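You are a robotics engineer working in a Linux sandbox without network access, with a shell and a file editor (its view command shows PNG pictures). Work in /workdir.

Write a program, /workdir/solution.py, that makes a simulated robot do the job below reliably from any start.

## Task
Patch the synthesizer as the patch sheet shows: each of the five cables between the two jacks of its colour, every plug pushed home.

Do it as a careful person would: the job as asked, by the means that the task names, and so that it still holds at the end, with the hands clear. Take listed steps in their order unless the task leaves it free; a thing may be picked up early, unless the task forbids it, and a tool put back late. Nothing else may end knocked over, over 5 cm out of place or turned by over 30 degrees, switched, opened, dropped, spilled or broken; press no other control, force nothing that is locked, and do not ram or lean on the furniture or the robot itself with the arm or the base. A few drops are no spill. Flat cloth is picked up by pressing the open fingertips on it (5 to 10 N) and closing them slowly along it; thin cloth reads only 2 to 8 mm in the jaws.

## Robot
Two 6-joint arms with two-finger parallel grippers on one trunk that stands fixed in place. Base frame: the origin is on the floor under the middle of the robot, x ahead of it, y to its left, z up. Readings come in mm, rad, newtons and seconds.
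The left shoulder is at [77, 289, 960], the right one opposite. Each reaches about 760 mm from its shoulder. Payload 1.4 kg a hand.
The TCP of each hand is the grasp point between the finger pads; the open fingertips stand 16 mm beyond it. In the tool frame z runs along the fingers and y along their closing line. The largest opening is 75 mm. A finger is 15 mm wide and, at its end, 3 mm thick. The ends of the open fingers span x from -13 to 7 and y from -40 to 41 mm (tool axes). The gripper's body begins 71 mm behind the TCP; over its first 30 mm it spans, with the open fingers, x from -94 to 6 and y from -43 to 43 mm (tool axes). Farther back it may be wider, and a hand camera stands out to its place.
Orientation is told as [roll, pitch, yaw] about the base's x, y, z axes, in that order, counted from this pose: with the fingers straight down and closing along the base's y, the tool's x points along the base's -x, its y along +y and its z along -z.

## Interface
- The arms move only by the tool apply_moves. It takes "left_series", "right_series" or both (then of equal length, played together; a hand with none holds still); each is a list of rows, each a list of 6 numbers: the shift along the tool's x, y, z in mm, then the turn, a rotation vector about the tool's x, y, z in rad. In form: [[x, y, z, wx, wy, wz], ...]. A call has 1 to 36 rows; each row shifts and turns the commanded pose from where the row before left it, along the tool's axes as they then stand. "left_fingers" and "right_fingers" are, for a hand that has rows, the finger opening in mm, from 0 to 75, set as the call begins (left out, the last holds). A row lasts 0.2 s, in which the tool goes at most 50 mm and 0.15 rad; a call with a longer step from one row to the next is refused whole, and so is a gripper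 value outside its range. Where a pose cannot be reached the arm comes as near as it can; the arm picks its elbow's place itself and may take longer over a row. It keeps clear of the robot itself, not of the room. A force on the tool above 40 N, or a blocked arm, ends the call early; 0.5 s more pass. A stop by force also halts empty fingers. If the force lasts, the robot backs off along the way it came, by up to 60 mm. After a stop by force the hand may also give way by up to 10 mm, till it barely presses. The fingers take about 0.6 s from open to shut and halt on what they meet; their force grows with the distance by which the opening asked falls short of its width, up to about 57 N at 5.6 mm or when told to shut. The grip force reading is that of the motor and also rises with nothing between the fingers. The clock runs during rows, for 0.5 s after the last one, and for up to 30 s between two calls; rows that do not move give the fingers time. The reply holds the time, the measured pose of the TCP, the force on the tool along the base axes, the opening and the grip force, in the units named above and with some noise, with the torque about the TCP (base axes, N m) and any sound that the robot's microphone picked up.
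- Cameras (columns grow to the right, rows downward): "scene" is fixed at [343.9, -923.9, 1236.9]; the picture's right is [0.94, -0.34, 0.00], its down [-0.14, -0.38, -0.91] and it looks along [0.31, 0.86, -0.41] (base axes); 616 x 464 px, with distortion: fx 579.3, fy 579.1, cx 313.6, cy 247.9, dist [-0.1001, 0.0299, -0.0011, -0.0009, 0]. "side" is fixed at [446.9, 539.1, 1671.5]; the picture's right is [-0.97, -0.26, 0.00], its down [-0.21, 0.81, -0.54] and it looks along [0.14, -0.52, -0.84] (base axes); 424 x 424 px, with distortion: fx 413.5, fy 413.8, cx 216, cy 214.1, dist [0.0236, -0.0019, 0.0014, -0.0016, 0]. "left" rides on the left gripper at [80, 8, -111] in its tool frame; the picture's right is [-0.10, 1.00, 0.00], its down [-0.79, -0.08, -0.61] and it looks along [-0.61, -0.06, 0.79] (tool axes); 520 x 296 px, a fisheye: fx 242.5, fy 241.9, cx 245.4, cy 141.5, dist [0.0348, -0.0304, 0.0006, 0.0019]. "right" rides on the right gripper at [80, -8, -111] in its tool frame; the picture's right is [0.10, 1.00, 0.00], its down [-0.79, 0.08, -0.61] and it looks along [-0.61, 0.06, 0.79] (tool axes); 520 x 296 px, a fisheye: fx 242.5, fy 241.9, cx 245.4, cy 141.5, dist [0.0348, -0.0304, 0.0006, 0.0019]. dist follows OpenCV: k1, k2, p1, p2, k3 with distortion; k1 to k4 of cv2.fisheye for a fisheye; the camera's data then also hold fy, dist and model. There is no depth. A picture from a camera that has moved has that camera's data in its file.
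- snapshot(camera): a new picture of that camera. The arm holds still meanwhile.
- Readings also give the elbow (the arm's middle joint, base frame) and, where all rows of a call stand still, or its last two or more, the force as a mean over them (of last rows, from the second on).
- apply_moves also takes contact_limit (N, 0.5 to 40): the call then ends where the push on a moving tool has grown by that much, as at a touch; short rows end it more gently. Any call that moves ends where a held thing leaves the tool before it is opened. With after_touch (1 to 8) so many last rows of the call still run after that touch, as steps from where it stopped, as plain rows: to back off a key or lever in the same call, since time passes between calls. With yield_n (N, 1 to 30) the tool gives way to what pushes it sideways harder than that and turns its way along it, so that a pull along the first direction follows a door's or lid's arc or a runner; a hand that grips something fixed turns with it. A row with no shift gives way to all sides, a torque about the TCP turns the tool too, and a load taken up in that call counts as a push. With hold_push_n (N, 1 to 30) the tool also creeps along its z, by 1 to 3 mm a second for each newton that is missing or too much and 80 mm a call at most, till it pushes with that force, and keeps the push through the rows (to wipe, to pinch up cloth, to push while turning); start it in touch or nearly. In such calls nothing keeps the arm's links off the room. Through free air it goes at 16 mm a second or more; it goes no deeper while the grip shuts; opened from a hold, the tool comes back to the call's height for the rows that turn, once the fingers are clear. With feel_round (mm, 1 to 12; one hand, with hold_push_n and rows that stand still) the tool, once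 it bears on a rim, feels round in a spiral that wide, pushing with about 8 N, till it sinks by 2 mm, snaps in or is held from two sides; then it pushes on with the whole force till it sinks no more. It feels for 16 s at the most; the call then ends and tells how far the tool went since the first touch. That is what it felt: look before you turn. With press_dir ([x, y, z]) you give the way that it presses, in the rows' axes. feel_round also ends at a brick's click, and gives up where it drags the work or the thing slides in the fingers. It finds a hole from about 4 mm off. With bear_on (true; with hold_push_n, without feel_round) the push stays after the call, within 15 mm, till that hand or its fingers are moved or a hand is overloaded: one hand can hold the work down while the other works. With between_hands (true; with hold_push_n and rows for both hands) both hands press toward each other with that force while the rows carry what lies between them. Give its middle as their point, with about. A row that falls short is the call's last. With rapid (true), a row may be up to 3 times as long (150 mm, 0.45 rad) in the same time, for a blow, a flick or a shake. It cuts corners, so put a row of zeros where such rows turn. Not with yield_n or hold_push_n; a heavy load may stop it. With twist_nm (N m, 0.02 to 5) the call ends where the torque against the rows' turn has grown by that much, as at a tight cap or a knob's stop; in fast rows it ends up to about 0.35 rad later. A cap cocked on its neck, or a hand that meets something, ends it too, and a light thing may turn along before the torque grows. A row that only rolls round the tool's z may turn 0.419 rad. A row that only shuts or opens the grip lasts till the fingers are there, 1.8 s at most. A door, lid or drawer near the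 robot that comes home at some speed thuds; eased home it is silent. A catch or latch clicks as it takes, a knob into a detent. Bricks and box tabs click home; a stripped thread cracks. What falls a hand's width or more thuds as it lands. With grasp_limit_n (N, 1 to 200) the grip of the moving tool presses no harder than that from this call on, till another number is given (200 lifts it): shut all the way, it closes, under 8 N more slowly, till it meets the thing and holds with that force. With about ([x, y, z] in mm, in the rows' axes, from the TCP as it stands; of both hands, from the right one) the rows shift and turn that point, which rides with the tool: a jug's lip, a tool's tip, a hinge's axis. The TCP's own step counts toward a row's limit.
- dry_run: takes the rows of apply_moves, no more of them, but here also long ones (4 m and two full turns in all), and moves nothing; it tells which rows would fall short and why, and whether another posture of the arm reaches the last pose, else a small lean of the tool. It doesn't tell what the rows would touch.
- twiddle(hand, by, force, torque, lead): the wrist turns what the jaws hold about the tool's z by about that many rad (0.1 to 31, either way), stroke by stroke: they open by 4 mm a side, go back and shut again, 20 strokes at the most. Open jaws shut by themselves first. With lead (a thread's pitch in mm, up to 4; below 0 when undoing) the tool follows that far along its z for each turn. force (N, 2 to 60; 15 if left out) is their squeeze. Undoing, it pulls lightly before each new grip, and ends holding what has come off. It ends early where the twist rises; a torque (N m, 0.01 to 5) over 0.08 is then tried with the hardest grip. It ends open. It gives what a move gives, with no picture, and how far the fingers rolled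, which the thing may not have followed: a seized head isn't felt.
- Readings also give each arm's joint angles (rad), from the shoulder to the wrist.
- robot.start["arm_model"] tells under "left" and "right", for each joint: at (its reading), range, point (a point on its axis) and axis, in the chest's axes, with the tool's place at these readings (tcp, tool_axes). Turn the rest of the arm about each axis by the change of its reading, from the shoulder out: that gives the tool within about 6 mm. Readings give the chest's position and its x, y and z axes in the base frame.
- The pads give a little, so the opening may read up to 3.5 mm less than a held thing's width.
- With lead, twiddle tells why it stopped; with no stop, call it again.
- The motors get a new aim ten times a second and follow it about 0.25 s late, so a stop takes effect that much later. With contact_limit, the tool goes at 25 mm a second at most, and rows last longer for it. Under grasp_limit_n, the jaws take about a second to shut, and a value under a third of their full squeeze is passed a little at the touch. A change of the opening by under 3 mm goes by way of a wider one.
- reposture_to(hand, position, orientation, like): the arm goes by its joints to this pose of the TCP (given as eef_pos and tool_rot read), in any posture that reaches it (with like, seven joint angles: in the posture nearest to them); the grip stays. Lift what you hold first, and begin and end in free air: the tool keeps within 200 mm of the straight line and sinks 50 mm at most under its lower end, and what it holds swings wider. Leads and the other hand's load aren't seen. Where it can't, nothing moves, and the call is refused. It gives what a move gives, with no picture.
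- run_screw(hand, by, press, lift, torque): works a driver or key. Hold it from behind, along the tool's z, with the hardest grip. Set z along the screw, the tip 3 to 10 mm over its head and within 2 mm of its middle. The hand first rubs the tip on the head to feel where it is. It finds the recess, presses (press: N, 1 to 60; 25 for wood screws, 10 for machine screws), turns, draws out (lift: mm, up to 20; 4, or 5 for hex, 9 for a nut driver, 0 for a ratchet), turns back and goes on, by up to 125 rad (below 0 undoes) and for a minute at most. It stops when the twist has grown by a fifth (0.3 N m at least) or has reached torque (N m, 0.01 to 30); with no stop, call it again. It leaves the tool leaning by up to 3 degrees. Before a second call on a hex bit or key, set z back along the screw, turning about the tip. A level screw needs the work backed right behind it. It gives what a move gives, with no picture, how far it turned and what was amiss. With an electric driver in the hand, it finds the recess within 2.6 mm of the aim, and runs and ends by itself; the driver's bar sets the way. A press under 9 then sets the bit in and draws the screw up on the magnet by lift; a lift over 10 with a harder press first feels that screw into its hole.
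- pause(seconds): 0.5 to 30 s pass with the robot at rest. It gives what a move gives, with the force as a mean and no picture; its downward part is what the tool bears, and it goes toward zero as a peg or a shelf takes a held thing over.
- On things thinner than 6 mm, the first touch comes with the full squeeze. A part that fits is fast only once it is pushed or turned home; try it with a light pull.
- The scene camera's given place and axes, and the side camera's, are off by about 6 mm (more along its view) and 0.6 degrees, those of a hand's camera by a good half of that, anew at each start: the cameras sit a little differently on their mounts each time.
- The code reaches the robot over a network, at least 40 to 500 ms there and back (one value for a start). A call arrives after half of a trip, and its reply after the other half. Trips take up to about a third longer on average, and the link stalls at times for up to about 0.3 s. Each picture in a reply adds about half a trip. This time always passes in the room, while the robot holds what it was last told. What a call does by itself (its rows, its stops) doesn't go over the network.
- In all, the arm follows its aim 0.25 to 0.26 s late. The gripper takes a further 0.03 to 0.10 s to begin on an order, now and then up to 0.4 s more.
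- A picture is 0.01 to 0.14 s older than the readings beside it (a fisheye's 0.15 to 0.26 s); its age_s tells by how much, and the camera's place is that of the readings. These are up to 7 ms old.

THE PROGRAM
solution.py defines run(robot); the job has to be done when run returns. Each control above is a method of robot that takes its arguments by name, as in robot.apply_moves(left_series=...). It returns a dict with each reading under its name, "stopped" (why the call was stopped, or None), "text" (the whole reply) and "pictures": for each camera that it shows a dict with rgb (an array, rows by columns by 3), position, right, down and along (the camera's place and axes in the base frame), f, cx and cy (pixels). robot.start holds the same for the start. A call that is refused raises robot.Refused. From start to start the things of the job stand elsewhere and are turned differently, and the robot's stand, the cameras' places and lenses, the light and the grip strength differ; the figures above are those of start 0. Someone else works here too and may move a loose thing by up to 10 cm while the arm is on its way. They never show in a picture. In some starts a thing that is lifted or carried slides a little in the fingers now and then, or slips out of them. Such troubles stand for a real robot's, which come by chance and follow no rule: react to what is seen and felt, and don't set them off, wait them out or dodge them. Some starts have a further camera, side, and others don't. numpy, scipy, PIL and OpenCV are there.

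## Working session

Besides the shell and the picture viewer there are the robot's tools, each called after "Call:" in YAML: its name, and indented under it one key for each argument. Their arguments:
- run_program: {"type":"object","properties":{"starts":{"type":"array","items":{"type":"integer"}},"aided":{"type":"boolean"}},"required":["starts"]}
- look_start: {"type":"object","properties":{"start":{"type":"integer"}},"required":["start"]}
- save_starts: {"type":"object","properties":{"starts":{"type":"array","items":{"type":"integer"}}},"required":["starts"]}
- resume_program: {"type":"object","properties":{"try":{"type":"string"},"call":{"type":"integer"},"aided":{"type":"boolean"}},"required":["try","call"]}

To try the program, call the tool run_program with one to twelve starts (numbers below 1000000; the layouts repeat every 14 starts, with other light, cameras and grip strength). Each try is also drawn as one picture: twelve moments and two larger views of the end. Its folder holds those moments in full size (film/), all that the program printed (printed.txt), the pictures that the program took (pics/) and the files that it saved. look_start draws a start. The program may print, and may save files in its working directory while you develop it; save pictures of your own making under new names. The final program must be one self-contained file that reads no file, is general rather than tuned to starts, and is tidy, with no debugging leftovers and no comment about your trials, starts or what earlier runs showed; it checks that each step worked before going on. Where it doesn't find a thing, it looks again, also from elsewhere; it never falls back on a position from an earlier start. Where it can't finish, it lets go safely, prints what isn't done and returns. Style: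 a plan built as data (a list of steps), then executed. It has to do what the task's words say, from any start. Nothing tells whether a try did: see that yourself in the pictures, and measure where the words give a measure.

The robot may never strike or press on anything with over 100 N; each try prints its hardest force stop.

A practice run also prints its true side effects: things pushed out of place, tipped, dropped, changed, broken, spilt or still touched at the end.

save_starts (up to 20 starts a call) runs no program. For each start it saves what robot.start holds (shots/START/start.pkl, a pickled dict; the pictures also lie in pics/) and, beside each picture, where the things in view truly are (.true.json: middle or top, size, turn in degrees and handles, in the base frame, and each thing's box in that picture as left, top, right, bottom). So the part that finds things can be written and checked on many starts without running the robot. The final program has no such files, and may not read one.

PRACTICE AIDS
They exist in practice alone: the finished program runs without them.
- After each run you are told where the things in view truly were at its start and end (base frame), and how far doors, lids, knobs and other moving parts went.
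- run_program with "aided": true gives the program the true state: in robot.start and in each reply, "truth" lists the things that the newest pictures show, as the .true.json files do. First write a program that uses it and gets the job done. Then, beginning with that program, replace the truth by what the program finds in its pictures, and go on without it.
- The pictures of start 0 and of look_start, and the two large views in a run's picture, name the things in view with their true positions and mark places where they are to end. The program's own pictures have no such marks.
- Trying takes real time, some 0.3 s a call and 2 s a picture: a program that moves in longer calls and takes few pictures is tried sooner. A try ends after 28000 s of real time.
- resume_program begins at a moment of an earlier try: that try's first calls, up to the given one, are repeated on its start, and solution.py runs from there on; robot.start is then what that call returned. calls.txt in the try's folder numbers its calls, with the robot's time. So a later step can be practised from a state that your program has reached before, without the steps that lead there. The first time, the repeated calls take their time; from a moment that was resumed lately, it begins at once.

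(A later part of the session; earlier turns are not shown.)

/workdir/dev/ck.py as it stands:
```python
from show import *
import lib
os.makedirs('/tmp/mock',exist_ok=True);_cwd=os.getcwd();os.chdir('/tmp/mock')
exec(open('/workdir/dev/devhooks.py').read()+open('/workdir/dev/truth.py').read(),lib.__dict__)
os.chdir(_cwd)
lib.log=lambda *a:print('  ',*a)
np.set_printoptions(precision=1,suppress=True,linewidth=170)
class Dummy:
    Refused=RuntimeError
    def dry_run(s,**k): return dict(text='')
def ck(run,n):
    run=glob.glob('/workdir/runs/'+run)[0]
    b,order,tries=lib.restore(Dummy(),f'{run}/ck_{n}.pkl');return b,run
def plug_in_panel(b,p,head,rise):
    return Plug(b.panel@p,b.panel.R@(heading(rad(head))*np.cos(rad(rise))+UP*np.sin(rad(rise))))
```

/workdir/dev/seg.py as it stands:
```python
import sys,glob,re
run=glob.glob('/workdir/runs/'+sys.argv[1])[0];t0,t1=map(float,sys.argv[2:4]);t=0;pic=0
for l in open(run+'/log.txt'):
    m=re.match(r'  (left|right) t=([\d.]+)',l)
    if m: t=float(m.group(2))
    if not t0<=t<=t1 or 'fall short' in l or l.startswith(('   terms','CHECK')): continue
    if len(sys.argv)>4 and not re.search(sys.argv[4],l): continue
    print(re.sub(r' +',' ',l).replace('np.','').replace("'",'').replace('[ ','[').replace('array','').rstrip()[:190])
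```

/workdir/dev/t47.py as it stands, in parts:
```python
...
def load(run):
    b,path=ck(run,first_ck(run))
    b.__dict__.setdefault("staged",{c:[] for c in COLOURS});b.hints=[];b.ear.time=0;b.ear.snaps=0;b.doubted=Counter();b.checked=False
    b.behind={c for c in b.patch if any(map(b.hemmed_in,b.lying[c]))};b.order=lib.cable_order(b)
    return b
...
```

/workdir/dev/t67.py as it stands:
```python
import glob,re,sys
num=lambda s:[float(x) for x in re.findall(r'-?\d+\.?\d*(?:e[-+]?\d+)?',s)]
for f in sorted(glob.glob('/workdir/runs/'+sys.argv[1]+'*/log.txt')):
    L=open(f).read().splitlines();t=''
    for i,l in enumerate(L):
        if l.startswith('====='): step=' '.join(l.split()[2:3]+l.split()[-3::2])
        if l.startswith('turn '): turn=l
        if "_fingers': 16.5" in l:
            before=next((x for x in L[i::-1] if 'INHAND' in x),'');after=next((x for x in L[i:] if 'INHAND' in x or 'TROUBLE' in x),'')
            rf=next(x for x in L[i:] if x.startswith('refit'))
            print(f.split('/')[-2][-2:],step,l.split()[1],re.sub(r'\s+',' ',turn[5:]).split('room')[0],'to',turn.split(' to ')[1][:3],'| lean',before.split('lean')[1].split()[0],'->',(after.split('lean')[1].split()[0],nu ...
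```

```bash
cd /workdir/dev; (nohup python mkhold.py '022_*' hold22.pkl > /tmp/mk22.txt 2>&1 &); sed -i "s/rf=next(x for x in L\[i:\] if x.startswith('refit'))/rf=next((x for x in L[i:] if x.startswith('refit')),'')/" t67.py; python t67.py 020 | cut -c1-230; python t67.py 017 | cut -c1-230;python t67.py 019 | cut -c1-230; grep -h "enter tip" ../runs/020*/log.txt | python -c "
import sys,re,numpy as np
A=np.array([[float(x) for x in re.findall(r'-?\d+\.?\d*',l)] for l in sys.stdin]);ok=(A[:,2]<-4.8)&(A[:,5]<8)
np.set_printoptions(precision=1,suppress=True)
for m in (ok,~ok): print(m.sum(),np.percentile(A[m][:,[2,5]],[5,25,50,75,95],axis=0).T, np.percentile(np.hypot(*A[m][:,:2].T),[5,25,50,75,95]))"
```

```text
29 yellow IN 1 t=1160.6 left at [-63. 240. -45.5] heading -0 rise 0 roll 0 lean 100  to 75  | lean 106.7 -> ('78.0', [36.5, 0.2, 17.9]) refit by [4.  0.6 0.5] turn -18 
36 yellow OUT 1 t=1785.5 left at [-23. 144. 15.6] heading 150 rise -35 roll 0 lean 140  to 60  | lean 139.4 -> TROUBLE the plug's body is not in the jaws (they read 0.0 mm)  refit by [-7.3  3.7  2.9] turn -22 
36 yellow OUT 1 t=1798.0 left at [-23. 144. 15.6] heading 150 rise -35 roll 0 lean 140  to 60  | lean 139.4 -> TROUBLE the plug's body is not in the jaws (they read 0.0 mm)  
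37 green IN 4 t=737.3 right at [ -3. -312. -45.5] heading 90 rise 0 roll 0 lean 100  to 65  | lean 105.7 -> ('63.4', [24.9, 0.9, 28.4]) refit by [-2.1 -0.3  1.9] turn -18 
38 green IN 4 t=479.0 right at [ -3. -312. -45.5] heading 90 rise 0 roll 0 lean 110  to 65  | lean 112.6 -> ('65.1', [27.7, -2.6, 24.1]) refit by [-0.9  5.4  0.9] turn -18 
41 blue OUT 4 t=446.0 right at [ -43. -144. 15.6] heading -45 rise -35 roll 0 lean 130  to 70  | lean 132.8 -> TROUBLE the plug is no longer where it was seen  refit by [-13.1   2.8   0.4] turn 9 
54 green OUT 5 t=140.2 right at [-23. -72. 6.] heading -90 rise 0 roll 0 lean 140  to 75  | lean 139.7 -> ('80.0', [36.5, -0.7, 21.1]) refit by [-1.4 -1.1  1. ] turn 3 
54 blue IN 5 t=287.5 right at [-43. 0. 6.] heading 15 rise 0 roll 0 lean 140  to 75  | lean 130.3 -> TROUBLE the plug is no longer where it was seen  refit by [-9.5 -3.8  0.5] turn -7 
54 green IN 4 t=537.2 right at [ -43. -264. -41.] heading -165 rise -20 roll 0 lean 100  to 60  | lean 103.8 -> TROUBLE the plug's body is not in the jaws (they read 0.0 mm)  refit by [-0.1  2.2  0.4] turn 23 
54 green IN 4 t=547.2 right at [ -43. -264. -41.] heading -165 rise -20 roll 0 lean 100  to 60  | lean 103.8 -> TROUBLE the plug's body is not in the jaws (they read 0.0 mm)  refit by [ 1.3  0.7 -1. ] turn 0 
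54 green IN 4 t=591.5 right at [ -43. -264. -32.2] heading -165 rise -48 roll 0 lean 130  to 60  | lean 133.4 -> TROUBLE the plug is no longer where it was seen  refit by [-0.3  7.9  0.2] turn 53 
40 green OUT 5 t=139.6 right at [-23. -72. 6.] heading -90 rise 0 roll 0 lean 140  to 75  | lean 139.7 -> ('77.7', [37.7, 1.0, 18.2]) refit by [-2.4  1.3  0.8] turn 4 
40 blue IN 5 t=241.8 right at [-43. 0. 6.] heading 15 rise 0 roll 0 lean 140  to 75  | lean 129.6 -> ('87.9', [36.0, 0.9, 13.1]) refit by [-0.4  0.   2.9] turn -23 
114 [[-8.7 -8.  -7.3 -6.4 -5.5]
 [ 2.   2.9  3.5  4.1  5.1]] [0.3 0.7 0.9 1.2 1.7]
77 [[-4.  -3.1 -2.4 -1.8 -0.9]
 [ 4.6  6.3  7.   8.2 10. ]] [0.6 1.1 1.7 2.2 3.6]
```

```bash
cd /workdir/dev; python seg.py 022_start68 849 910 't=|DRIFT|MOVED|look|turn' | cut -c1-170 | head -40; python - <<'EOF'
import pickle,glob
last=None
for f in sorted(glob.glob('/workdir/runs/022_start68/v/*.pkl'))[:130]:
    d=pickle.load(open(f,'rb'));t=[(t['centre'],t['yaw']) for t in d['truth'] or [] if 'synth' in t['name']]
    if t and t!=last: print(f[-7:],t);last=t
EOF
grep -c MOVED ../runs/0[12]*/log.txt | grep -v ":0"
```

```text
 right t=856.7 rows=19 at=[596.9 -340.1 788.2] err=[1.3 -2.2 -3.7] F=[1.2 -0.2 0.8] w=28.1 {right_fingers: 28.0} g=0.0
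refit by [2.7 -0.3 -1.2] turn -1 evidence 0.26 [1. 0.8 0. 0.7]
 right t=858.7 rows=6 at=[600.8 -319.6 764.9] err=[-0.2 -1.5 -2.5] F=[-0.4 -0.5 0.8] w=28.1 {} g=0.1
 right t=860.4 rows=6 at=[600.5 -315.8 759. ] err=[0.6 -1.9 3.6] F=[-4. -1.9 9.2] w=27.9 {} g=0.1
 right t=863.6 rows=7 at=[601.3 -314.4 759. ] err=[1.4 -0.4 3.6] F=[-3.1 -2.3 8.3] w=10.9 {grasp_limit_n: 10, right_fingers: 0.0} g=19.9
 right t=865.2 rows=5 at=[594.7 -337.9 785.9] err=[-1. 0.1 -6.1] F=[0. 0.1 -1.6] w=10.7 {grasp_limit_n: 200} g=47.5
 right t=873.3 rows=45 at=[587.7 -313.1 806.5] err=[-19. 27. 1.1] F=[5.3 3.2 -0.9] w=10.7 {} g=47.8
 right t=875.7 rows=45 at=[607.6 -325.1 803.4] err=[0.9 14.2 -0.7] F=[4.2 3.6 -0.6] w=10.7 {} g=47.9
 right t=877.5 rows=6 at=[619.3 -315.9 783.1] err=[0.9 2.7 0.7] F=[-4.5 0.6 1.9] w=10.7 {} g=47.4
 right t=878.8 rows=4 at=[619.6 -312.6 779.3] err=[-1.1 2.6 2.1] F=[-2.9 1. 5. ] w=10.7 {} g=47.3
 right t=880.2 rows=4 at=[620.2 -312. 776.8] err=[-0.5 3.2 -0.4] F=[-5. 1.4 1.8] w=11.4 {grasp_limit_n: 2} g=4.2
 right t=882.4 rows=8 at=[617.1 -311. 762.4] err=[1. 8.7 5.8] F=[-3.7 1.9 7.9] w=11.5 {} g=5.4
 right t=884.8 rows=9 at=[612.6 -316.4 762.9] err=[-0.4 9.1 8.7] F=[-4.4 1. 5.9] w=11.5 {} g=4.9
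 right t=886.1 rows=4 at=[613. -316.6 763. ] err=[0. 8.8 8.8] F=[-2.4 0.1 6.7] w=10.7 {grasp_limit_n: 200} g=54.2
 right t=887.7 rows=5 at=[604. -332.3 793.6] err=[-1.2 9.7 -0.6] F=[3.3 3.5 -0.1] w=10.7 {} g=54.3
mouth turn 0.0 1.2220804194300146
 right t=896.0 rows=40 at=[425.4 -177.7 869. ] err=[-18.7 -28.3 -3.5] F=[-0.3 -1.9 -0.7] w=10.7 {} g=54.0
 right t=897.5 rows=40 at=[444.6 -154.2 863. ] err=[0.4 -4.1 -9.2] F=[-1.1 -1.1 -0.7] w=10.7 {} g=54.3
 right t=899.2 rows=6 at=[447.7 -151. 846.7] err=[3.2 -0.8 -1.2] F=[-0.1 -2.2 2.9] w=10.7 {} g=53.7
 left t=903.9 rows=19 at=[424.6 -53.9 897. ] err=[0.1 1.2 0.3] F=[-1.3 2.1 0.4] w=0.0 {} g=41.5
DRIFT (float64(52.67882498359591), float64(0.7072110126126309)) 19
MOVED [-33.4 -27.5 -0.6 -0. 0. -0.4]
look left (19, ([0. , 0. , -0.6, -0.1, 0.3, -0. ]))
 left t=909.1 rows=14 at=[349.9 -64.9 899.1] err=[-1.8 1.5 2.3] F=[1.2 -0.4 1. ] w=0.0 {} g=41.1
look left (32, ([-1.2, -1.6, 0.8, -0.2, -0. , -0.4]))
001.pkl [([468.0, -92.0, 777.0], -45.0)]
015.pkl [([517.0, -43.0, 739.0], -45.0)]
016.pkl [([468.0, -92.0, 777.0], -45.0)]
057.pkl [([468.0, -92.0, 777.0], -45.0), ([517.0, -43.0, 739.0], -45.0)]
058.pkl [([468.0, -92.0, 777.0], -45.0)]
059.pkl [([468.0, -92.0, 777.0], -45.0), ([517.0, -43.0, 739.0], -45.0)]
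060.pkl [([468.0, -92.0, 777.0], -45.0)]
064.pkl [([468.0, -92.0, 777.0], -45.0), ([517.0, -43.0, 739.0], -45.0)]
065.pkl [([468.0, -92.0, 777.0], -45.0)]
067.pkl [([468.0, -92.0, 777.0], -45.0), ([517.0, -43.0, 739.0], -45.0)]
068.pkl [([468.0, -92.0, 777.0], -45.0)]
070.pkl [([468.0, -92.0, 777.0], -45.0), ([517.0, -43.0, 739.0], -45.0)]
071.pkl [([468.0, -92.0, 777.0], -45.0)]
073.pkl [([468.0, -92.0, 777.0], -45.0), ([517.0, -43.0, 739.0], -45.0)]
078.pkl [([468.0, -92.0, 777.0], -45.0)]
098.pkl [([433.0, -121.0, 777.0], -66.0)]
111.pkl [([516.0, -44.0, 739.0], -45.0)]
112.pkl [([433.0, -121.0, 777.0], -66.0)]
113.pkl [([516.0, -44.0, 739.0], -45.0)]
114.pkl [([433.0, -121.0, 777.0], -66.0)]
117.pkl [([516.0, -44.0, 739.0], -45.0)]
120.pkl [([433.0, -121.0, 777.0], -66.0)]
../runs/020_start35/log.txt:1
../runs/022_start50/log.txt:1
../runs/022_start68/log.txt:1
```

```bash
cd /workdir/dev; python seg.py 022_start43 700 870 'enter|push|regrip|gap|TRUE gap|TROUBLE|mouth|hold |pic' | cut -c1-150 | head -70;  python seg.py 022_start43 1553 1605 'gap|pic' | cut -c1-150 | head -40
```

```text
[pic 86 left]
hold [37.6 -2.6 17.5] was [37.6 -2.3 17.4] lean 81.4 side 1.5 [True_, True_] from [-238.1 123.2 123.4]
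enter tip [-0.6 0.1 -8.8] [-2.5 -0.8 4.7]
push 5 tip [-0.4 -0.5 -10.4] [-0.5 0.3 4.7] 0
regrip [0.5 1.7 0.4]
push 5 tip [-0. 0.3 -11.2] [-0.5 0.2 6.3] 0
push 8 tip [-0.4 0.4 -14.8] [-5.7 -0.2 11.7] 0
push 11 tip [-0.9 0.1 -17.5] [-6. -1.1 15.2] 0
push 14 tip [-1.2 -0.3 -18.6] [-7.9 -0.2 17.9] 0
push 17 tip [-2.5 -0. -19.6] [-2.6 -0.5 19.3] 0
regrip [0.6 0.9 -0.6]
push 5 tip [2.7 0.6 -13.1] [-2.7 -0.5 7.9] 0
push 8 tip [2.2 0.8 -15.5] [-2. -1.5 10.2] 0
push 11 tip [1.6 0.1 -17.1] [-6. -2.6 14.8] 0
push 14 tip [1. -0.1 -18.4] [-5.7 -0.6 18. ] 0
push 17 tip [-0.1 0.1 -19.6] [-5. -1.5 20.7] 0
regrip [1.4 1. 0.2]
push 5 tip [6.4 0.7 -12.1] [-2.7 -1.2 7.2] 0
push 8 tip [6.3 0.7 -14.4] [-6.6 -1.9 12.8] 0
push 11 tip [5.6 -0. -16.7] [-8.1 -2.1 18. ] 0
push 14 tip [5.7 -0.3 -17.7] [-7.5 -1.3 20.6] 0
push 17 tip [4.2 -0.6 -19. ] [-4. 0. 18.7] 0
push 20 tip [2.6 -1.8 -21.7] [-6.8 -1.2 23.1] 0
[pic 87 right]
[pic 88 right]
gap (IN, 3) 3.4 evidence 1.68 of 2
 TRUE gap 4.0 tilt 1
[pic 89 left]
gap (IN, 3) 3.0 evidence 2.34 of 3
 TRUE gap 4.0 tilt 1
TROUBLE the plug does not snap in
[pic 90 right]
[pic 91 right]
gap (IN, 3) 3.3 evidence 1.60 of 2
 TRUE gap 4.0 tilt 1
[pic 92 left]
gap (IN, 3) 2.8 evidence 2.38 of 3
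 TRUE gap 4.0 tilt 1
push 5 tip [-0.8 0.7 -12.4] [-1.1 0.5 7.8] 0
push 8 tip [-0.8 0.7 -15. ] [-3.4 -0.5 12.2] 0
push 11 tip [-1.5 0.3 -16.9] [-10. -1.8 19.3] 0
regrip [1.4 1.1 0.5]
push 5 tip [2.6 0.9 -11.7] [-1.1 -1.7 6.2] 0
push 8 tip [2.1 0.6 -13.7] [-2.8 -1.4 11. ] 0
push 11 tip [1.2 -0.2 -15.6] [-5.9 0.2 15.1] 0
push 14 tip [0.8 -0.3 -17.4] [-6.7 0.1 19.2] 0
push 17 tip [1.1 -0.4 -18.5] [-7.6 -0.2 23.3] 1
[pic 166 left]
[pic 167 left]
gap (IN, 0) -0.6 evidence 1.14 of 2
 TRUE gap 0.0 tilt 1
gap (IN, 2) -1.0 evidence 1.70 of 2
 TRUE gap 0.0 tilt 1
gap (IN, 3) 1.3 evidence 1.23 of 2
 TRUE gap 4.0 tilt 1
gap (IN, 4) -4.7 evidence 0.76 of 2
 TRUE gap 0.0 tilt 0
gap (IN, 5) 0.2 evidence 0.39 of 2
 TRUE gap 1.0 tilt 0
[pic 168 right]
gap (IN, 5) 0.6 evidence 1.22 of 3
 TRUE gap 1.0 tilt 0
gap (OUT, 0) -0.3 evidence 0.10 of 3
 TRUE gap 0.0 tilt 0
[pic 169 left]
gap (OUT, 0) 0.5 evidence 0.76 of 4
 TRUE gap 0.0 tilt 0
gap (OUT, 1) 1.2 evidence 1.36 of 4
 TRUE gap 0.0 tilt 0
gap (OUT, 2) 1.4 evidence 1.39 of 4
 TRUE gap 0.0 tilt 1
gap (OUT, 3) 2.0 evidence 1.72 of 4
 TRUE gap 1.0 tilt 0
gap (OUT, 4) -0.8 evidence 0.35 of 4
 TRUE gap 0.0 tilt 1
[pic 170 right]
gap (OUT, 4) 0.2 evidence 0.98 of 5
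 TRUE gap 0.0 tilt 1
```

```bash
cd /workdir && wc -l src/*.py && cat src/g_work.py
```

```text
   158 src/a_geo.py
   266 src/b_cam.py
   205 src/c_arm.py
   421 src/d_world.py
    47 src/e_sheet.py
   250 src/e_sight.py
    83 src/e_upright.py
   442 src/f_plan.py
   705 src/g_work.py
   115 src/z_run.py
  2692 total


# ---------------------------------------------------------------- the work

# Places round the synthesizer to look at for loose plugs (panel frame).
ZONES = np.array([[-30, 280, -45], [-30, -280, -45], [175, -20, -45], [0, 0, 10], [-105, 0, -45],
                  [130, 260, -45], [130, -260, -45], [-30, 480, -45], [-30, -480, -45]])
# Where a sheet that stands behind the mat has its drawing.
SHEET = np.array([[400 + z / 2, y, z] for y in range(-240, 241, 60) for z in (20, 100, 180)])
HANGING = 470.  # how high a plug is lifted for its whole cable to hang
SURE_BITE = 2.3  # how far past a plug's axis the fingertips should reach
GENTLE_GRIP, PIVOT_GRIP = 10, 2  # newtons: for closing on the ground, and for letting a plug turn between the pads
UNSEEN, MISSING = 3., 99.  # what a plug's distance from home is taken to be if it cannot be seen, and if it is gone
# How a held plug may differ from what is expected: shifts along its axes, then its axis toward its x and y.
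HOLD_SPREAD = np.array([3, 2.5, 5, .15, .03])
# Where the pin is tried, one try after the other: mm from the jack's middle away from the hand, and toward the other arm.
PROBES = ((-.7, .5), (-.7, .5), (-1.8, .8), (-.2, 1.8), (.3, -.6), (-1.5, -.9))

Way = namedtuple("Way", "cost grasp turn lay", defaults=[None] * 3)


def differs(eyes, spot, views):
    """From 0 to 1, how much a look from these eyes adds to the earlier looks at the spot."""
    angles = [np.arccos(np.clip(unit(eyes - spot) @ unit(view.pose.p - spot), -1, 1)) for view in views]
    return np.min([np.ones(len(eyes))] + [(angle / rad(45)) ** 2 for angle in angles], 0)


class Patcher(Planner):
    """Finds, takes and seats plugs."""

    def __init__(self, robot):
        super().__init__(robot)
        self.patch, self.order = {}, []  # the two jacks of each colour, and the order of the colours
        self.behind = set()  # the cables that are still to be brought out from behind the synthesizer
        self.lying = {colour: [] for colour in COLOURS}  # where loose plugs were last seen
        self.staged = {colour: [] for colour in COLOURS}  # where each cable's next plug has been laid so far
        self.strewn = {}  # points along each cable that has not been touched yet
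        self.home, self.doubted = set(), Counter()  # the jacks whose plugs are home, and how often that was doubted
        self.checked = False  # whether all plugs have been looked at since the last was touched
        self.held, self.spread = None, None  # the held plug's pose in the tool frame, and how unsure that is
        self.setbacks, self.moves = Counter(), Counter()  # for each colour: failed steps, and times it was laid anew
        self.dragged = False  # whether the last thing done to a whole cable was to drag it

    # -- finding

    def look_at(self, spot, views):
        """Add a picture of a spot on the table to these views, from a new direction."""
        earlier = [view for view in views if self.in_sight(view, spot[None])[0] and norm(view.pose.p - spot) < FARTHEST_LOOK]

        def worth(eyes, jacks):
            steepness = np.minimum(unit(eyes - spot)[:, 2] / .7, 1) ** 2
            return differs(eyes, spot, earlier) * steepness * (1 + np.minimum(jacks, 6) / 8) / np.maximum(norm(eyes - spot), 230)

        view = self.view_from_best(self.arms.values(), spot, worth)
        if view:
            views.append(view)

    def sheet_views(self):
        """Pictures in which the patch sheet may show: from the fixed cameras, then from the hands."""
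        for arm in self.arms.values():
            self.park(arm)
        yield from map(self.picture, self.fixed)
        for y, arm in itertools.product((0, 100, -100, 200, -200), self.arms.values()):
            poses = [self.panel @ Pose([x, y, z], tool_axes(rad(yaw), rad(tilt))) for x, z, yaw, tilt in itertools.product(
                (40, -40, -120), (130, 200), range(-60, 61, 10), (45, 60, 75))]
            poses = [pose for pose in poses if self.can_take(arm, pose, 12, 10, .1) and min(self.clearance(arm, pose, 12)) > 40]
            poses.sort(key=lambda pose: -in_open_view(arm.lens, arm.lens.project(self.panel @ SHEET, pose @ arm.camera), 8).sum())
            self.park(self.other(arm))
            path = poses and self.route(arm, poses[0], 12)
            if path:
                arm.play(path, rest=2)
                yield self.picture(arm.hand)

    def read_sheet(self, views):
        """The two jacks of each colour."""
        patch = next(filter(None, map(read_drawing, itertools.chain(views, self.sheet_views()))), None)
        if patch is None:
            raise Trouble("the patch sheet cannot be read")
        return patch

    def survey(self):
        views = []
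        for spot in self.panel @ ZONES[[0, 2, 1]]:
            for _ in range(2):
                self.look_at(spot, views)
        for colour in COLOURS:
            self.lying[colour] = self.loose_plugs(views, colour)
            self.strewn[colour] = self.cable_on_mat(views, colour, 1)[0]
            check_lying(self, colour, self.lying[colour])  # DEV
        for colour in COLOURS:
            if not self.lying[colour]:
                with contextlib.suppress(Trouble):
                    self.locate(colour)
        return views

    def locate(self, colour):
        """Look for a colour's loose plugs: where they were last seen, then all round. Gives the pictures."""
        spots, views = list(self.panel @ ZONES), []
        if self.lying[colour]:
            last = np.mean([plug.middle for plug in self.lying[colour]], 0)
            spots = [last] + sorted(spots, key=lambda spot: norm(spot - last))
        for spot in spots:
            for _ in range(2):
                self.look_at(spot, views)
            plugs = self.loose_plugs(views[-6:], colour)
            if plugs and (plugs[-1].evidence < 1.25 or len(plugs) == 1 and self.anchor(colour) is None):
                self.look_at(plugs[-1].middle, views)
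                plugs = self.loose_plugs(views[-6:], colour)
            plugs = [plug for plug in plugs if plug.evidence > 1.1]
            check_lying(self, colour, plugs)  # DEV
            if plugs:
                self.lying[colour] = plugs
                return views[-6:]
        raise Trouble(f"no loose {colour} plug is in sight")

    def trace(self, colour, views):
        """Points along a loose cable, its direction at each, and about how far each is from its middle."""
        ends = [plug.middle for plug in self.lying[colour]]
        for least in (1, 2):
            points, tangents = self.cable_on_mat(views, colour, least)
            from_ends = cdist(points, ends).min(1)
            if least == 1 and len(points):
                for _ in range(2):
                    self.look_at(points[from_ends.argmax()], views)
        log("trace", len(points), len(points) and (from_ends.max(), self.panel.inv() @ points[from_ends.argmax()]))  # DEV
        return points, tangents, max(from_ends.max(initial=0), 150) - from_ends

    def anchor(self, colour):
        """Where a plug of this colour is seated, or None."""
        return next((self.panel @ jack_place(jack) for jack in self.seated if self.seated[jack] == colour), None)

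    def litter(self, colours):
        """Points on the loose plugs and cables of these colours."""
        points = [plug.at(s) for colour in colours for plug in self.lying[colour] for s in range(0, 200, 30)]
        return np.reshape(points + [point for colour in colours for point in self.strewn.get(colour, ())], (-1, 3))

    def stages_for(self, colour, jack, plug, keeper=None):
        """The places to lay this plug on its way to the jack."""
        own = [other.at(s) for other in self.lying[colour] for s in (0, 30) if norm(other.middle - plug.middle) > 45]
        others = np.vstack([self.litter(set(COLOURS) - {colour}), *own, *([] if keeper else self.staged[colour])])
        return self.stages(plug, self.panel @ jack_place(jack), others, self.anchor(colour), keeper)

    def lanes_for(self, colour, panel_too=False):
        """The places to lay out the cable of this colour."""
        goal = self.panel @ np.mean([jack_place(jack) for jack in self.patch[colour]], 0)
        later = self.order[self.order.index(colour) + 1:]
        return self.lanes(goal, self.litter(set(COLOURS) - {colour}), self.litter(later), panel_too)

    # -- taking and laying down

    def refit(self, grasp, colour):
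        """The grasp, corrected by a look from the hand that hovers over the plug."""
        before = grasp.plug
        view = self.picture(grasp.arm.hand)
        view.doubt, view.spread = .3, 0

        def prior(plug):
            return np.r_[(plug.middle - before.middle) / [3, 3, 1], (plug.back - before.back) / [.15, .15, .05]]

        windows = [Window(view, colour, self.panel, before.middle)]
        plug = fit_plug(windows, before, prior)
        evidence = plug_evidence(windows, plug)
        log(f"refit by {plug.middle - before.middle} turn {np.degrees(wrap(azimuth(plug.back) - azimuth(before.back))):.0f} evidence {evidence:.2f} {windows[0].agreement(plug)}")  # DEV
        if evidence < -.4:
            raise Trouble("the plug is no longer where it was seen")
        refitted = grasp.again(plug)
        fits = evidence > .3 and self.can_take(grasp.arm, refitted.tool, grasp.opening, 0, 0) and refitted.hover()
        return refitted if fits else grasp

    def set_down(self, touch, force):
        """Bring the hand from its hover to a touch. Gives the shift that the command needs there."""
        arm, hover = touch.arm, touch.hover()
        near = touch.tool.nudged(.2 * hover.minus(touch.tool))
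        arm.line(near, step=10, rest=2)
        trim = .7 * (near.p - arm.pose.p) * [1, 1, 0]
        if arm.joints(touch.tool.shifted(trim - 2 * UP), 0, 0) is None:
            trim = np.zeros(3)
        target = touch.tool.shifted(trim)
        if touch.height < 1.5:
            target = arm.pressing(target.shifted(-2 * UP), [0, 0, 16], force)
        with contextlib.suppress(Trouble):
            arm.line(target, step=4, rest=2)
        log("set down off by", arm.pose.minus(touch.tool) * [1, 1, 1, 57, 57, 57])  # DEV
        return trim

    def take(self, grasp, colour):
        """Pick a plug up."""
        arm, plug = grasp.arm, grasp.plug
        self.park(self.other(arm))
        self.travel(arm, grasp.hover(), fingers=grasp.opening)
        grasp = self.refit(grasp, colour)
        self.set_down(grasp, 3)
        self.holder, self.trail = arm, [grasp.hover()]
        self.held, self.spread = grasp.held, HOLD_SPREAD * (1 + grasp.deeper / 13)
        arm.grip(0, GENTLE_GRIP)
        if not 7 < arm.opening < 14:
            opening = arm.opening
            self.let_go(arm, grasp.opening, grasp.hover())
            raise Trouble(f"the plug's body is not in the jaws (they read {opening:.1f} mm)")
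        self.lying[colour] = [other for other in self.lying[colour] if other is not plug] or [plug]
        self.strewn.pop(colour, None)
        arm.line(grasp.hover(), step=15, rest=2, grasp_limit_n=FULL_GRIP)
        check_hand(self, arm, colour, grasp.held)  # DEV
        self.check_grip()

    def check_grip(self):
        if not 7 < self.holder.opening < 14:
            raise Trouble("the plug has slipped")

    def let_go(self, arm, opening, backoff):
        arm.grip(opening)
        self.holder = self.held = None
        arm.line(backoff, step=12)

    def carry(self, colour, place, target):
        """Take the held plug to a pose over a place; over the top of the standing cables if its own has to span the panel."""
        arm, anchor = self.holder, self.anchor(colour)
        self.park(self.other(arm))
        if anchor is not None and self.ground(place) > self.mat and norm(anchor - place) > 2 * PITCH < norm(target.p - arm.pose.p):
            for pose in (arm.pose, target):
                way = (pose.p - anchor) * [1, 1, 0]
                high = Pose(anchor + way * min(1, 190 / norm(way)) + 215 * UP, pose.R)
                self.travel(arm, self.raised(arm, high, 0, 12), load=self.held.p)
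                film(self)  # DEV
        self.travel(arm, target, load=self.held.p)
        self.check_grip()

    def lay(self, lay, colour):
        """Lay the held plug down."""
        self.carry(colour, lay.point, lay.hover())
        self.set_down(lay, 1)
        self.let_go(lay.arm, NARROW, lay.hover())
        self.lying[colour] = [lay.plug]
        film(self)  # DEV

    def pivot(self, lay, take, colour):
        """Set the held plug down and, holding it only lightly, swing the hand over it to another lean."""
        arm, leans = lay.arm, np.linspace(lay.lean + np.arcsin(lay.plug.back[2]), take.lean, 8)
        self.carry(colour, lay.point, lay.hover())
        trim = self.set_down(lay, 1)
        tools = [arm.pressing(Grasp(self, arm, take.plug, lean).tool.shifted(trim - 2 * UP), [0, 0, 16], 2.5) for lean in leans]
        try:
            arm.squeeze(PIVOT_GRIP)
            arm.follow(tools[:1], 4, rest=2)
            arm.follow(tools[1:], 8, rest=2)
        finally:
            arm.squeeze(FULL_GRIP)
        lean = np.clip(lay.lean, take.lean, take.lean + rad(PIVOT_LAG))
        self.held, self.spread, self.trail = in_hand(lean).shifted([0, 0, -2]), 1.3 * HOLD_SPREAD, [take.hover()]
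        arm.line(take.hover(), step=15, rest=2)
        check_hand(self, arm, colour, self.held)  # DEV
        self.check_grip()

    def bring_along(self, haul, colour):
        """Lift the held plug till its cable hangs, and lay the cable out, its other plug first."""
        arm = self.holder
        self.travel(arm, self.raised(arm, arm.pose, self.mat + HANGING - arm.pose.p[2], 12))
        film(self)  # DEV
        self.travel(arm, haul.path[0])
        self.check_grip()
        self.lying[colour] = [haul.other]
        arm.line(haul.path[1], step=15, rest=8)
        film(self)  # DEV
        arm.follow(haul.path[2:], 15)
        self.trail = [arm.aim]
        film(self)  # DEV
        self.lay(haul.lay, colour)
        self.lying[colour].append(haul.other)

    def holds_cable(self, arm, colour):
        """Whether the jaws feel a cable, or the hand's camera sees it right at the fingertips."""
        if arm.opening > .6:
            return True
        view = self.picture(arm.hand)
        spots = arm.pose @ np.array(list(itertools.product(range(-4, 9, 2), range(-6, 7, 2), range(14, 24, 2))))
        log("holds", view.sample(view.colour(colour), view.project(spots)).mean())  # DEV
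        return view.sample(view.colour(colour), view.project(spots)).mean() > .1

    def lay_by_the_middle(self, pinch, lane, colour):
        """Lift a loose cable by its middle and lay it out where its plugs are easy to take."""
< truncated lines 293-424 >
...            value *= .3 + abs(way @ self.holder.pose.R[:, 1])
            return value * np.clip((way[:, 2] - .15) / .2, 0, 1) / norm(eyes - spot)

        return self.view_from_best([arm], spot, worth)

    def fit_hold(self, colour, view, outlines, spread):
        """Fit the held plug to a new picture and to earlier outlines. Gives the outlines that show it."""
        self.check_grip()
        if view is None or view.doubt > 1.5:
            return outlines
        tried = outlines + [Outline(view, colour, self.holder.pose, self.held)]
        held, shown = fit_upright(tried, self.held, FINGERS_FROM + 6, spread)
        axis = held.R[:, 2]  # DEV
        log(f"hold {held.p} was {self.held.p} lean {np.degrees(np.arctan2(-axis[0], -axis[2])):.1f} side {np.degrees(axis[1]):.1f} {shown} from {self.panel.inv() @ view.pose.p}")  # DEV
        if not shown[-1]:
            return outlines
        self.held = held
        check_hand(self, self.holder, colour, held, False)  # DEV
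        return list(itertools.compress(tried, shown))

    def measure_hold(self, colour):
        """Find how the plug sits in the hand, from two looks of the other. Gives the outlines."""
        arm, views, outlines = self.holder, [], []
        for _ in range(4):
            view = self.watch(self.other(arm), arm.pose @ self.held @ [0, 0, PIN + 2], views)
            views += [view] if view else []
            outlines = self.fit_hold(colour, view, outlines, self.spread)
            if len(outlines) > 1:
                break
        if not outlines:
            raise Trouble("the plug does not show in the hand")
        return outlines

    def line_up(self, colour, mouth, outlines):
        """Bring the pin just over the jack, as the other hand's camera sees it. Gives the shift that the command needs."""
        arm, watcher, trim = self.holder, self.other(self.holder), 0.
        for _ in range(3):
            trim = arm.approach(mouth.shifted(5 * UP) @ self.held.inv(), UP, .6, trim)
            before, spot = self.held, arm.pose @ self.held @ [0, 0, PIN + 2]
            if self.sees_past_holder(watcher, watcher.pose @ watcher.camera, spot):
                view = self.look(watcher)
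            else:
                log("hidden")  # DEV
                view = self.watch(watcher, spot, [outline.view for outline in outlines[:-1]])
            self.fit_hold(colour, view, outlines[:-1], HOLD_SPREAD / 2)
            if norm(((arm.pose @ self.held.p) - (arm.pose @ before.p))[:2]) < .6:
                break
        return trim

    def enter(self, mouth, trim):
        """Let the pin down into the jack, lightly. Tells whether it is in."""
        arm = self.holder
        tool = (mouth @ self.held.inv()).shifted(trim)
        arm.play([arm.pressing(tool.shifted(h * UP), self.held.p, max(-h / 2.5, 0)) for h in (3, 1, -1, -3, -5, -7)], rest=3)
        log("enter tip", arm.pose @ self.held.p - mouth.p, arm.force)  # DEV
        return (arm.pose @ self.held.p - mouth.p)[2] < -4.8 and arm.force[2] < 8

    def push(self, mouth, most):
        """Push the entered plug straight down, harder and harder, till it snaps or up to this force."""
        arm, held, before = self.holder, self.held, self.ear.snaps
        entered = arm.pose @ held.p

        def at(height):
            return Pose([*entered[:2], mouth.p[2] + height], mouth.R) @ held.inv()

        for force in range(5, most + 1, 3):
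            depth = max((arm.pose @ held.p - mouth.p)[2] - 1.5, HOME - 3)
            arm.line(arm.pressing(at(depth), held.p, force), rest=3)
            log("push", force, "tip", arm.pose @ held.p - mouth.p, arm.force, self.ear.snaps - before)  # DEV
            if self.ear.snaps > before or norm(arm.force) > force + 10:
                break
        arm.line(at(max((arm.pose @ held.p - mouth.p)[2], HOME)), rest=2)

    def grip_anew(self, mouth):
        """Take a fresh hold of the plug that stands in the jack, as steep as the arm allows. Gives the upright mouth."""
        arm, tip = self.holder, self.holder.pose @ self.held.p
        upright = Pose(mouth.p, rot([0, 0, azimuth(mouth.R[:, 0])]))
        plug = Pose([*tip[:2], max(tip[2], mouth.p[2] + ENTERED - 2)], upright.R)
        for held in (in_hand(rad(lean)) for lean in (65, 70, 75, 80)):
            if all(self.can_take(arm, plug.shifted(h * UP) @ held.inv(), NARROW, 5, .08) for h in (0, HOME - ENTERED)):
                arm.line(arm.pose, rest=2)
                arm.grip(16)
                arm.line(plug @ held.inv(), step=4, rest=2)
                arm.line((plug @ held.inv()).shifted(.7 * (plug.p - arm.pose @ held.p)), rest=2)
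                arm.grip(0)
                self.held = held
                log("regrip", arm.pose @ held.p - plug.p)  # DEV
                self.check_grip()
                return upright
        return mouth

    def push_home(self, mouth):
        """Push the entered plug till it snaps, with a fresh hold where it jams or the hand lacks room, and let go."""
        before = self.ear.snaps
        with contextlib.suppress(Trouble):
            self.park(self.other(self.holder))
        tips, rest = self.clearance(self.holder, mouth.shifted(HOME * UP) @ self.held.inv(), NARROW)
        self.push(mouth, 17 if tips > 2 and rest > 7 else 5)
        for most in (17, 17, 20):
            if self.ear.snaps == before:
                mouth = self.grip_anew(mouth)
                self.push(mouth, most)
        self.withdraw()

    def withdraw(self):
        """Let go of a plug that stands in a jack."""
        arm = self.holder
        self.let_go(arm, NARROW, self.raised(arm, arm.pose @ Pose([0, 0, -22]), 6, NARROW))
        with contextlib.suppress(Trouble):
            arm.line(self.raised(arm, arm.pose @ Pose([0, 0, -15]), 55, NARROW), step=20)

    def insert(self, colour, jack):
        """Carry the held plug to its jack and push it in."""
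        arm, slants = self.holder, rad([0, -2, 2, -4, 4, -6, 6])
        for x, y in PROBES:
            seat = self.seat_for(arm, self.held, jack, slants=slants)
            if seat is None:
                raise Trouble("the plug sits too badly in the hand to reach its jack")
            log("mouth turn", np.degrees(seat.turn), seat.cost)  # DEV
            over = seat.mouth.shifted(16 * UP) @ self.held.inv()
            if norm(over.p - arm.pose.p) > 25 or norm(over.minus(arm.pose)[3:]) > .3:
                self.carry(colour, seat.mouth.p, over.shifted(24 * UP))
            arm.line(over, step=8, rest=3)
            outlines = self.measure_hold(colour)
            measured = self.seat_for(arm, self.held, jack, seat.turn + rad([0, -7.5, 7.5]), slants)
            if measured is None or norm(measured.mouth.p - seat.mouth.p) > 5:
                continue
            mouth = measured.mouth.shifted(measured.mouth.R @ [x, y if arm.hand == "right" else -y, 0])
            if self.enter(mouth, self.line_up(colour, mouth, outlines)):
                self.seated[jack] = colour
                self.push_home(mouth)
                return
            arm.line(arm.pose.shifted(12 * UP), step=6)
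        raise Trouble("the pin does not find the jack")

    def gap_at(self, views, jack, colour):
        """How far the plug in a jack stands from home, and the evidence that there is one."""
        place, fits = self.panel @ jack_place(jack), []

        def prior(plug):
            return np.r_[(plug.tip - place)[:2] / .4, (plug.tip[2] - place[2] - HOME) / 8, plug.back[:2] / .05]

        windows = [Window(view, colour, self.panel, place + 18 * UP) for view in views]
        for gap in (0, 6):
            plug = fit_plug(windows, Plug(place + (HOME + MIDDLE + gap) * UP, UP), prior)
            fits.append((plug_evidence(windows, plug), plug.tip[2] - place[2] - HOME))
        evidence, gap = max(fits)
        log(f"gap {jack} {gap:.1f} evidence {evidence:.2f} of {len(views)}")  # DEV
        check_seat(self, jack, colour)  # DEV
        return gap, evidence

    def inspect(self, jack, views):
        """How far the plug in a jack stands from home; one that seems to stand out is looked at again. Adds to the views."""
        spot, gap = self.panel @ jack_place(jack) + 8 * UP, UNSEEN
        arms = sorted(self.arms.values(), key=lambda arm: norm(spot - SHOULDER[arm.hand]))
        for arm in [arms[0], *arms, arms[1], None]:
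            if len(views) > 1:
                fitted, evidence = self.gap_at(views, jack, self.seated[jack])
                gap = fitted if evidence > .7 else MISSING if evidence < -1.5 else UNSEEN
                if gap < 2.6 or gap != UNSEEN and abs(evidence) > 2:
                    break
            view = arm and self.watch(arm, spot, views)
            views += [view] if view else []
        return gap

    def take_seated(self, jack, gap):
        """Take hold of a plug that stands in its jack, so far from home. Gives the pose at the jack's mouth."""
        colour = self.seated.pop(jack)
        seating = self.seating_costs(jack)
        hand, lean = min(seating, key=seating.get, default=(None, None))
        seat = hand and self.seat_for(self.arms[hand], in_hand(rad(lean)), jack)
        self.seated[jack] = colour
        if seat is None:
            raise Blocked("no hand gets at the seated plug")
        arm, held = self.arms[hand], in_hand(rad(lean))
        tool = seat.mouth.shifted((HOME + gap) * UP) @ held.inv()
        self.park(self.other(arm))
        self.travel(arm, self.raised(arm, tool @ Pose([0, 0, -30]), 40, NARROW), fingers=NARROW + 2)
        arm.approach(tool, -tool.R[:, 2], 1.5)
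        arm.grip(0)
        self.holder, self.held, self.trail = arm, held, [tool.shifted(50 * UP)]
        self.check_grip()
        return seat.mouth

    def push_again(self, jack):
        """Push home a plug that stands in its jack."""
        gap = self.inspect(jack, [])
        if gap == MISSING:
            self.lying[self.seated.pop(jack)] = [Plug(self.panel @ jack_place(jack), UP)]
            raise Trouble("the plug does not stand in its jack")
        self.push_home(self.take_seated(jack, np.clip(gap, 1, 6)))

    def unplug(self, colour, seating):
        """Pull the seated plug of a cable whose other plug cannot be had, and lay the whole cable out anew."""
        jack = next(jack for jack in self.seated if self.seated[jack] == colour)
        self.take_seated(jack, 0)
        arm, tool = self.holder, self.holder.pose
        haul = self.choose_haul(arm, self.held, seating, self.lanes_for(colour))
        for force in range(6, 31, 4) if haul else ():
            if arm.pose.p[2] < tool.p[2] + 7:
                arm.line(arm.pressing(tool.shifted(5 * UP), self.held.p, -force), rest=2)
        if arm.pose.p[2] < tool.p[2] + 7 or not 7 < arm.opening < 14:
            arm.line(tool, rest=2)
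            self.withdraw()
            raise Blocked(f"the {colour} cable cannot be laid out anew")
        self.home.discard(jack)
        del self.seated[jack]
        arm.line(self.raised(arm, tool, 50, 12), step=10)
        self.bring_along(haul, colour)

    def plug_in(self, colour, jack):
        """One try at getting a plug of this colour home in this jack. Tells whether it is; else the cable may lie better."""
        self.checked, before = False, self.ear.snaps
        if jack in self.seated:
            self.push_again(jack)
        elif self.fetch(colour, jack):
            self.insert(colour, jack)
        else:
            return False
        if self.ear.snaps == before:
            if self.inspect(jack, []) > (4 if self.doubted[jack] else 2.6):
                self.doubted[jack] += 1
                raise Trouble("the plug does not snap in")
            self.ear.home += 1
        self.note_home(jack)
        return True

    def note_home(self, jack):
        colour = self.seated[jack]
        self.home.add(jack)
        self.staged[colour] = []
        if self.home.issuperset(self.patch[colour]):
            self.lying[colour] = []

    def review(self, closely=False):
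        """Take those plugs as no longer home that were heard to pop or are seen to stand out. Tells whether all is well."""
        popped, views = len(self.home) - self.ear.home, []
        gaps = {jack: self.inspect(jack, views) for jack in sorted(self.home) if popped > 0 or closely}
        ranked = sorted(gaps, key=lambda jack: 2 * self.doubted[jack] - gaps[jack])
        loose = [jack for i, jack in enumerate(ranked) if i < popped or gaps[jack] > 4 and self.doubted[jack] < 2]
        if gaps: log("POPPED" if loose else "REVIEWED", loose, gaps)  # DEV
        self.home.difference_update(loose)
        self.doubted.update(loose)
        self.ear.home = len(self.home)
        return not loose

    def check_all(self, *_):
        """Look at every plug that should be home, and clear the hands. Tells whether all are."""
        self.checked = True
        well = self.review(closely=True)
        self.free_hands()
        return well

    # -- when something has gone wrong

    def recover(self, colour, jack):
        """After a step has failed: take a held plug back the way it came and lay it down, and clear the hands."""
        arm = self.holder
        if arm and self.held and 7 < arm.opening < 14 and jack not in self.seated:
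            with contextlib.suppress(Trouble):
                self.park(self.other(arm))
                reached = np.argmin([norm(pose.p - arm.pose.p) for pose in self.trail])
                arm.follow(self.trail[reached::-1], 15)
                pose = arm.pose @ self.held
                stages = self.stages_for(colour, jack, Plug(pose @ [0, 0, MIDDLE], pose.R[:, 2]))
                _, lay = self.choose_lay(arm, lean_of(self.held), self.seating_costs(jack), stages)
                if lay:
                    self.lay(lay, colour)
        if self.holder and self.held:
            self.lying[colour] = [Plug([*arm.pose.p[:2], self.ground(arm.pose.p)], UP)]
        if jack in self.seated and self.ear.home > len(self.home):
            self.note_home(jack)
        self.free_hands()

    def lowered(self, arm):
        """The pose straight below the hand from which a thing that it lets go has no way to fall."""
        pose = arm.pose
        for lower in (arm.pose.shifted(-depth * UP) for depth in range(10, 500, 10)):
            if (not self.can_take(arm, lower, WIDE) or min(self.clearance(arm, lower, WIDE)) < 15
                    or lower.p[2] < self.ground(lower.p) + 40):
                break
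            pose = lower
        return pose

    def free_hands(self):
        arm = self.holder
        if arm:
            with contextlib.suppress(Trouble):
                arm.line(self.lowered(arm) if arm.opening > .4 else arm.pose, step=15)
                self.let_go(arm, WIDE, self.raised(arm, arm.pose @ Pose([0, 0, -20]), 20, WIDE))
            self.holder = self.held = None
        for arm in 2 * list(self.arms.values()):
            with contextlib.suppress(Trouble):
                self.park(arm)
```

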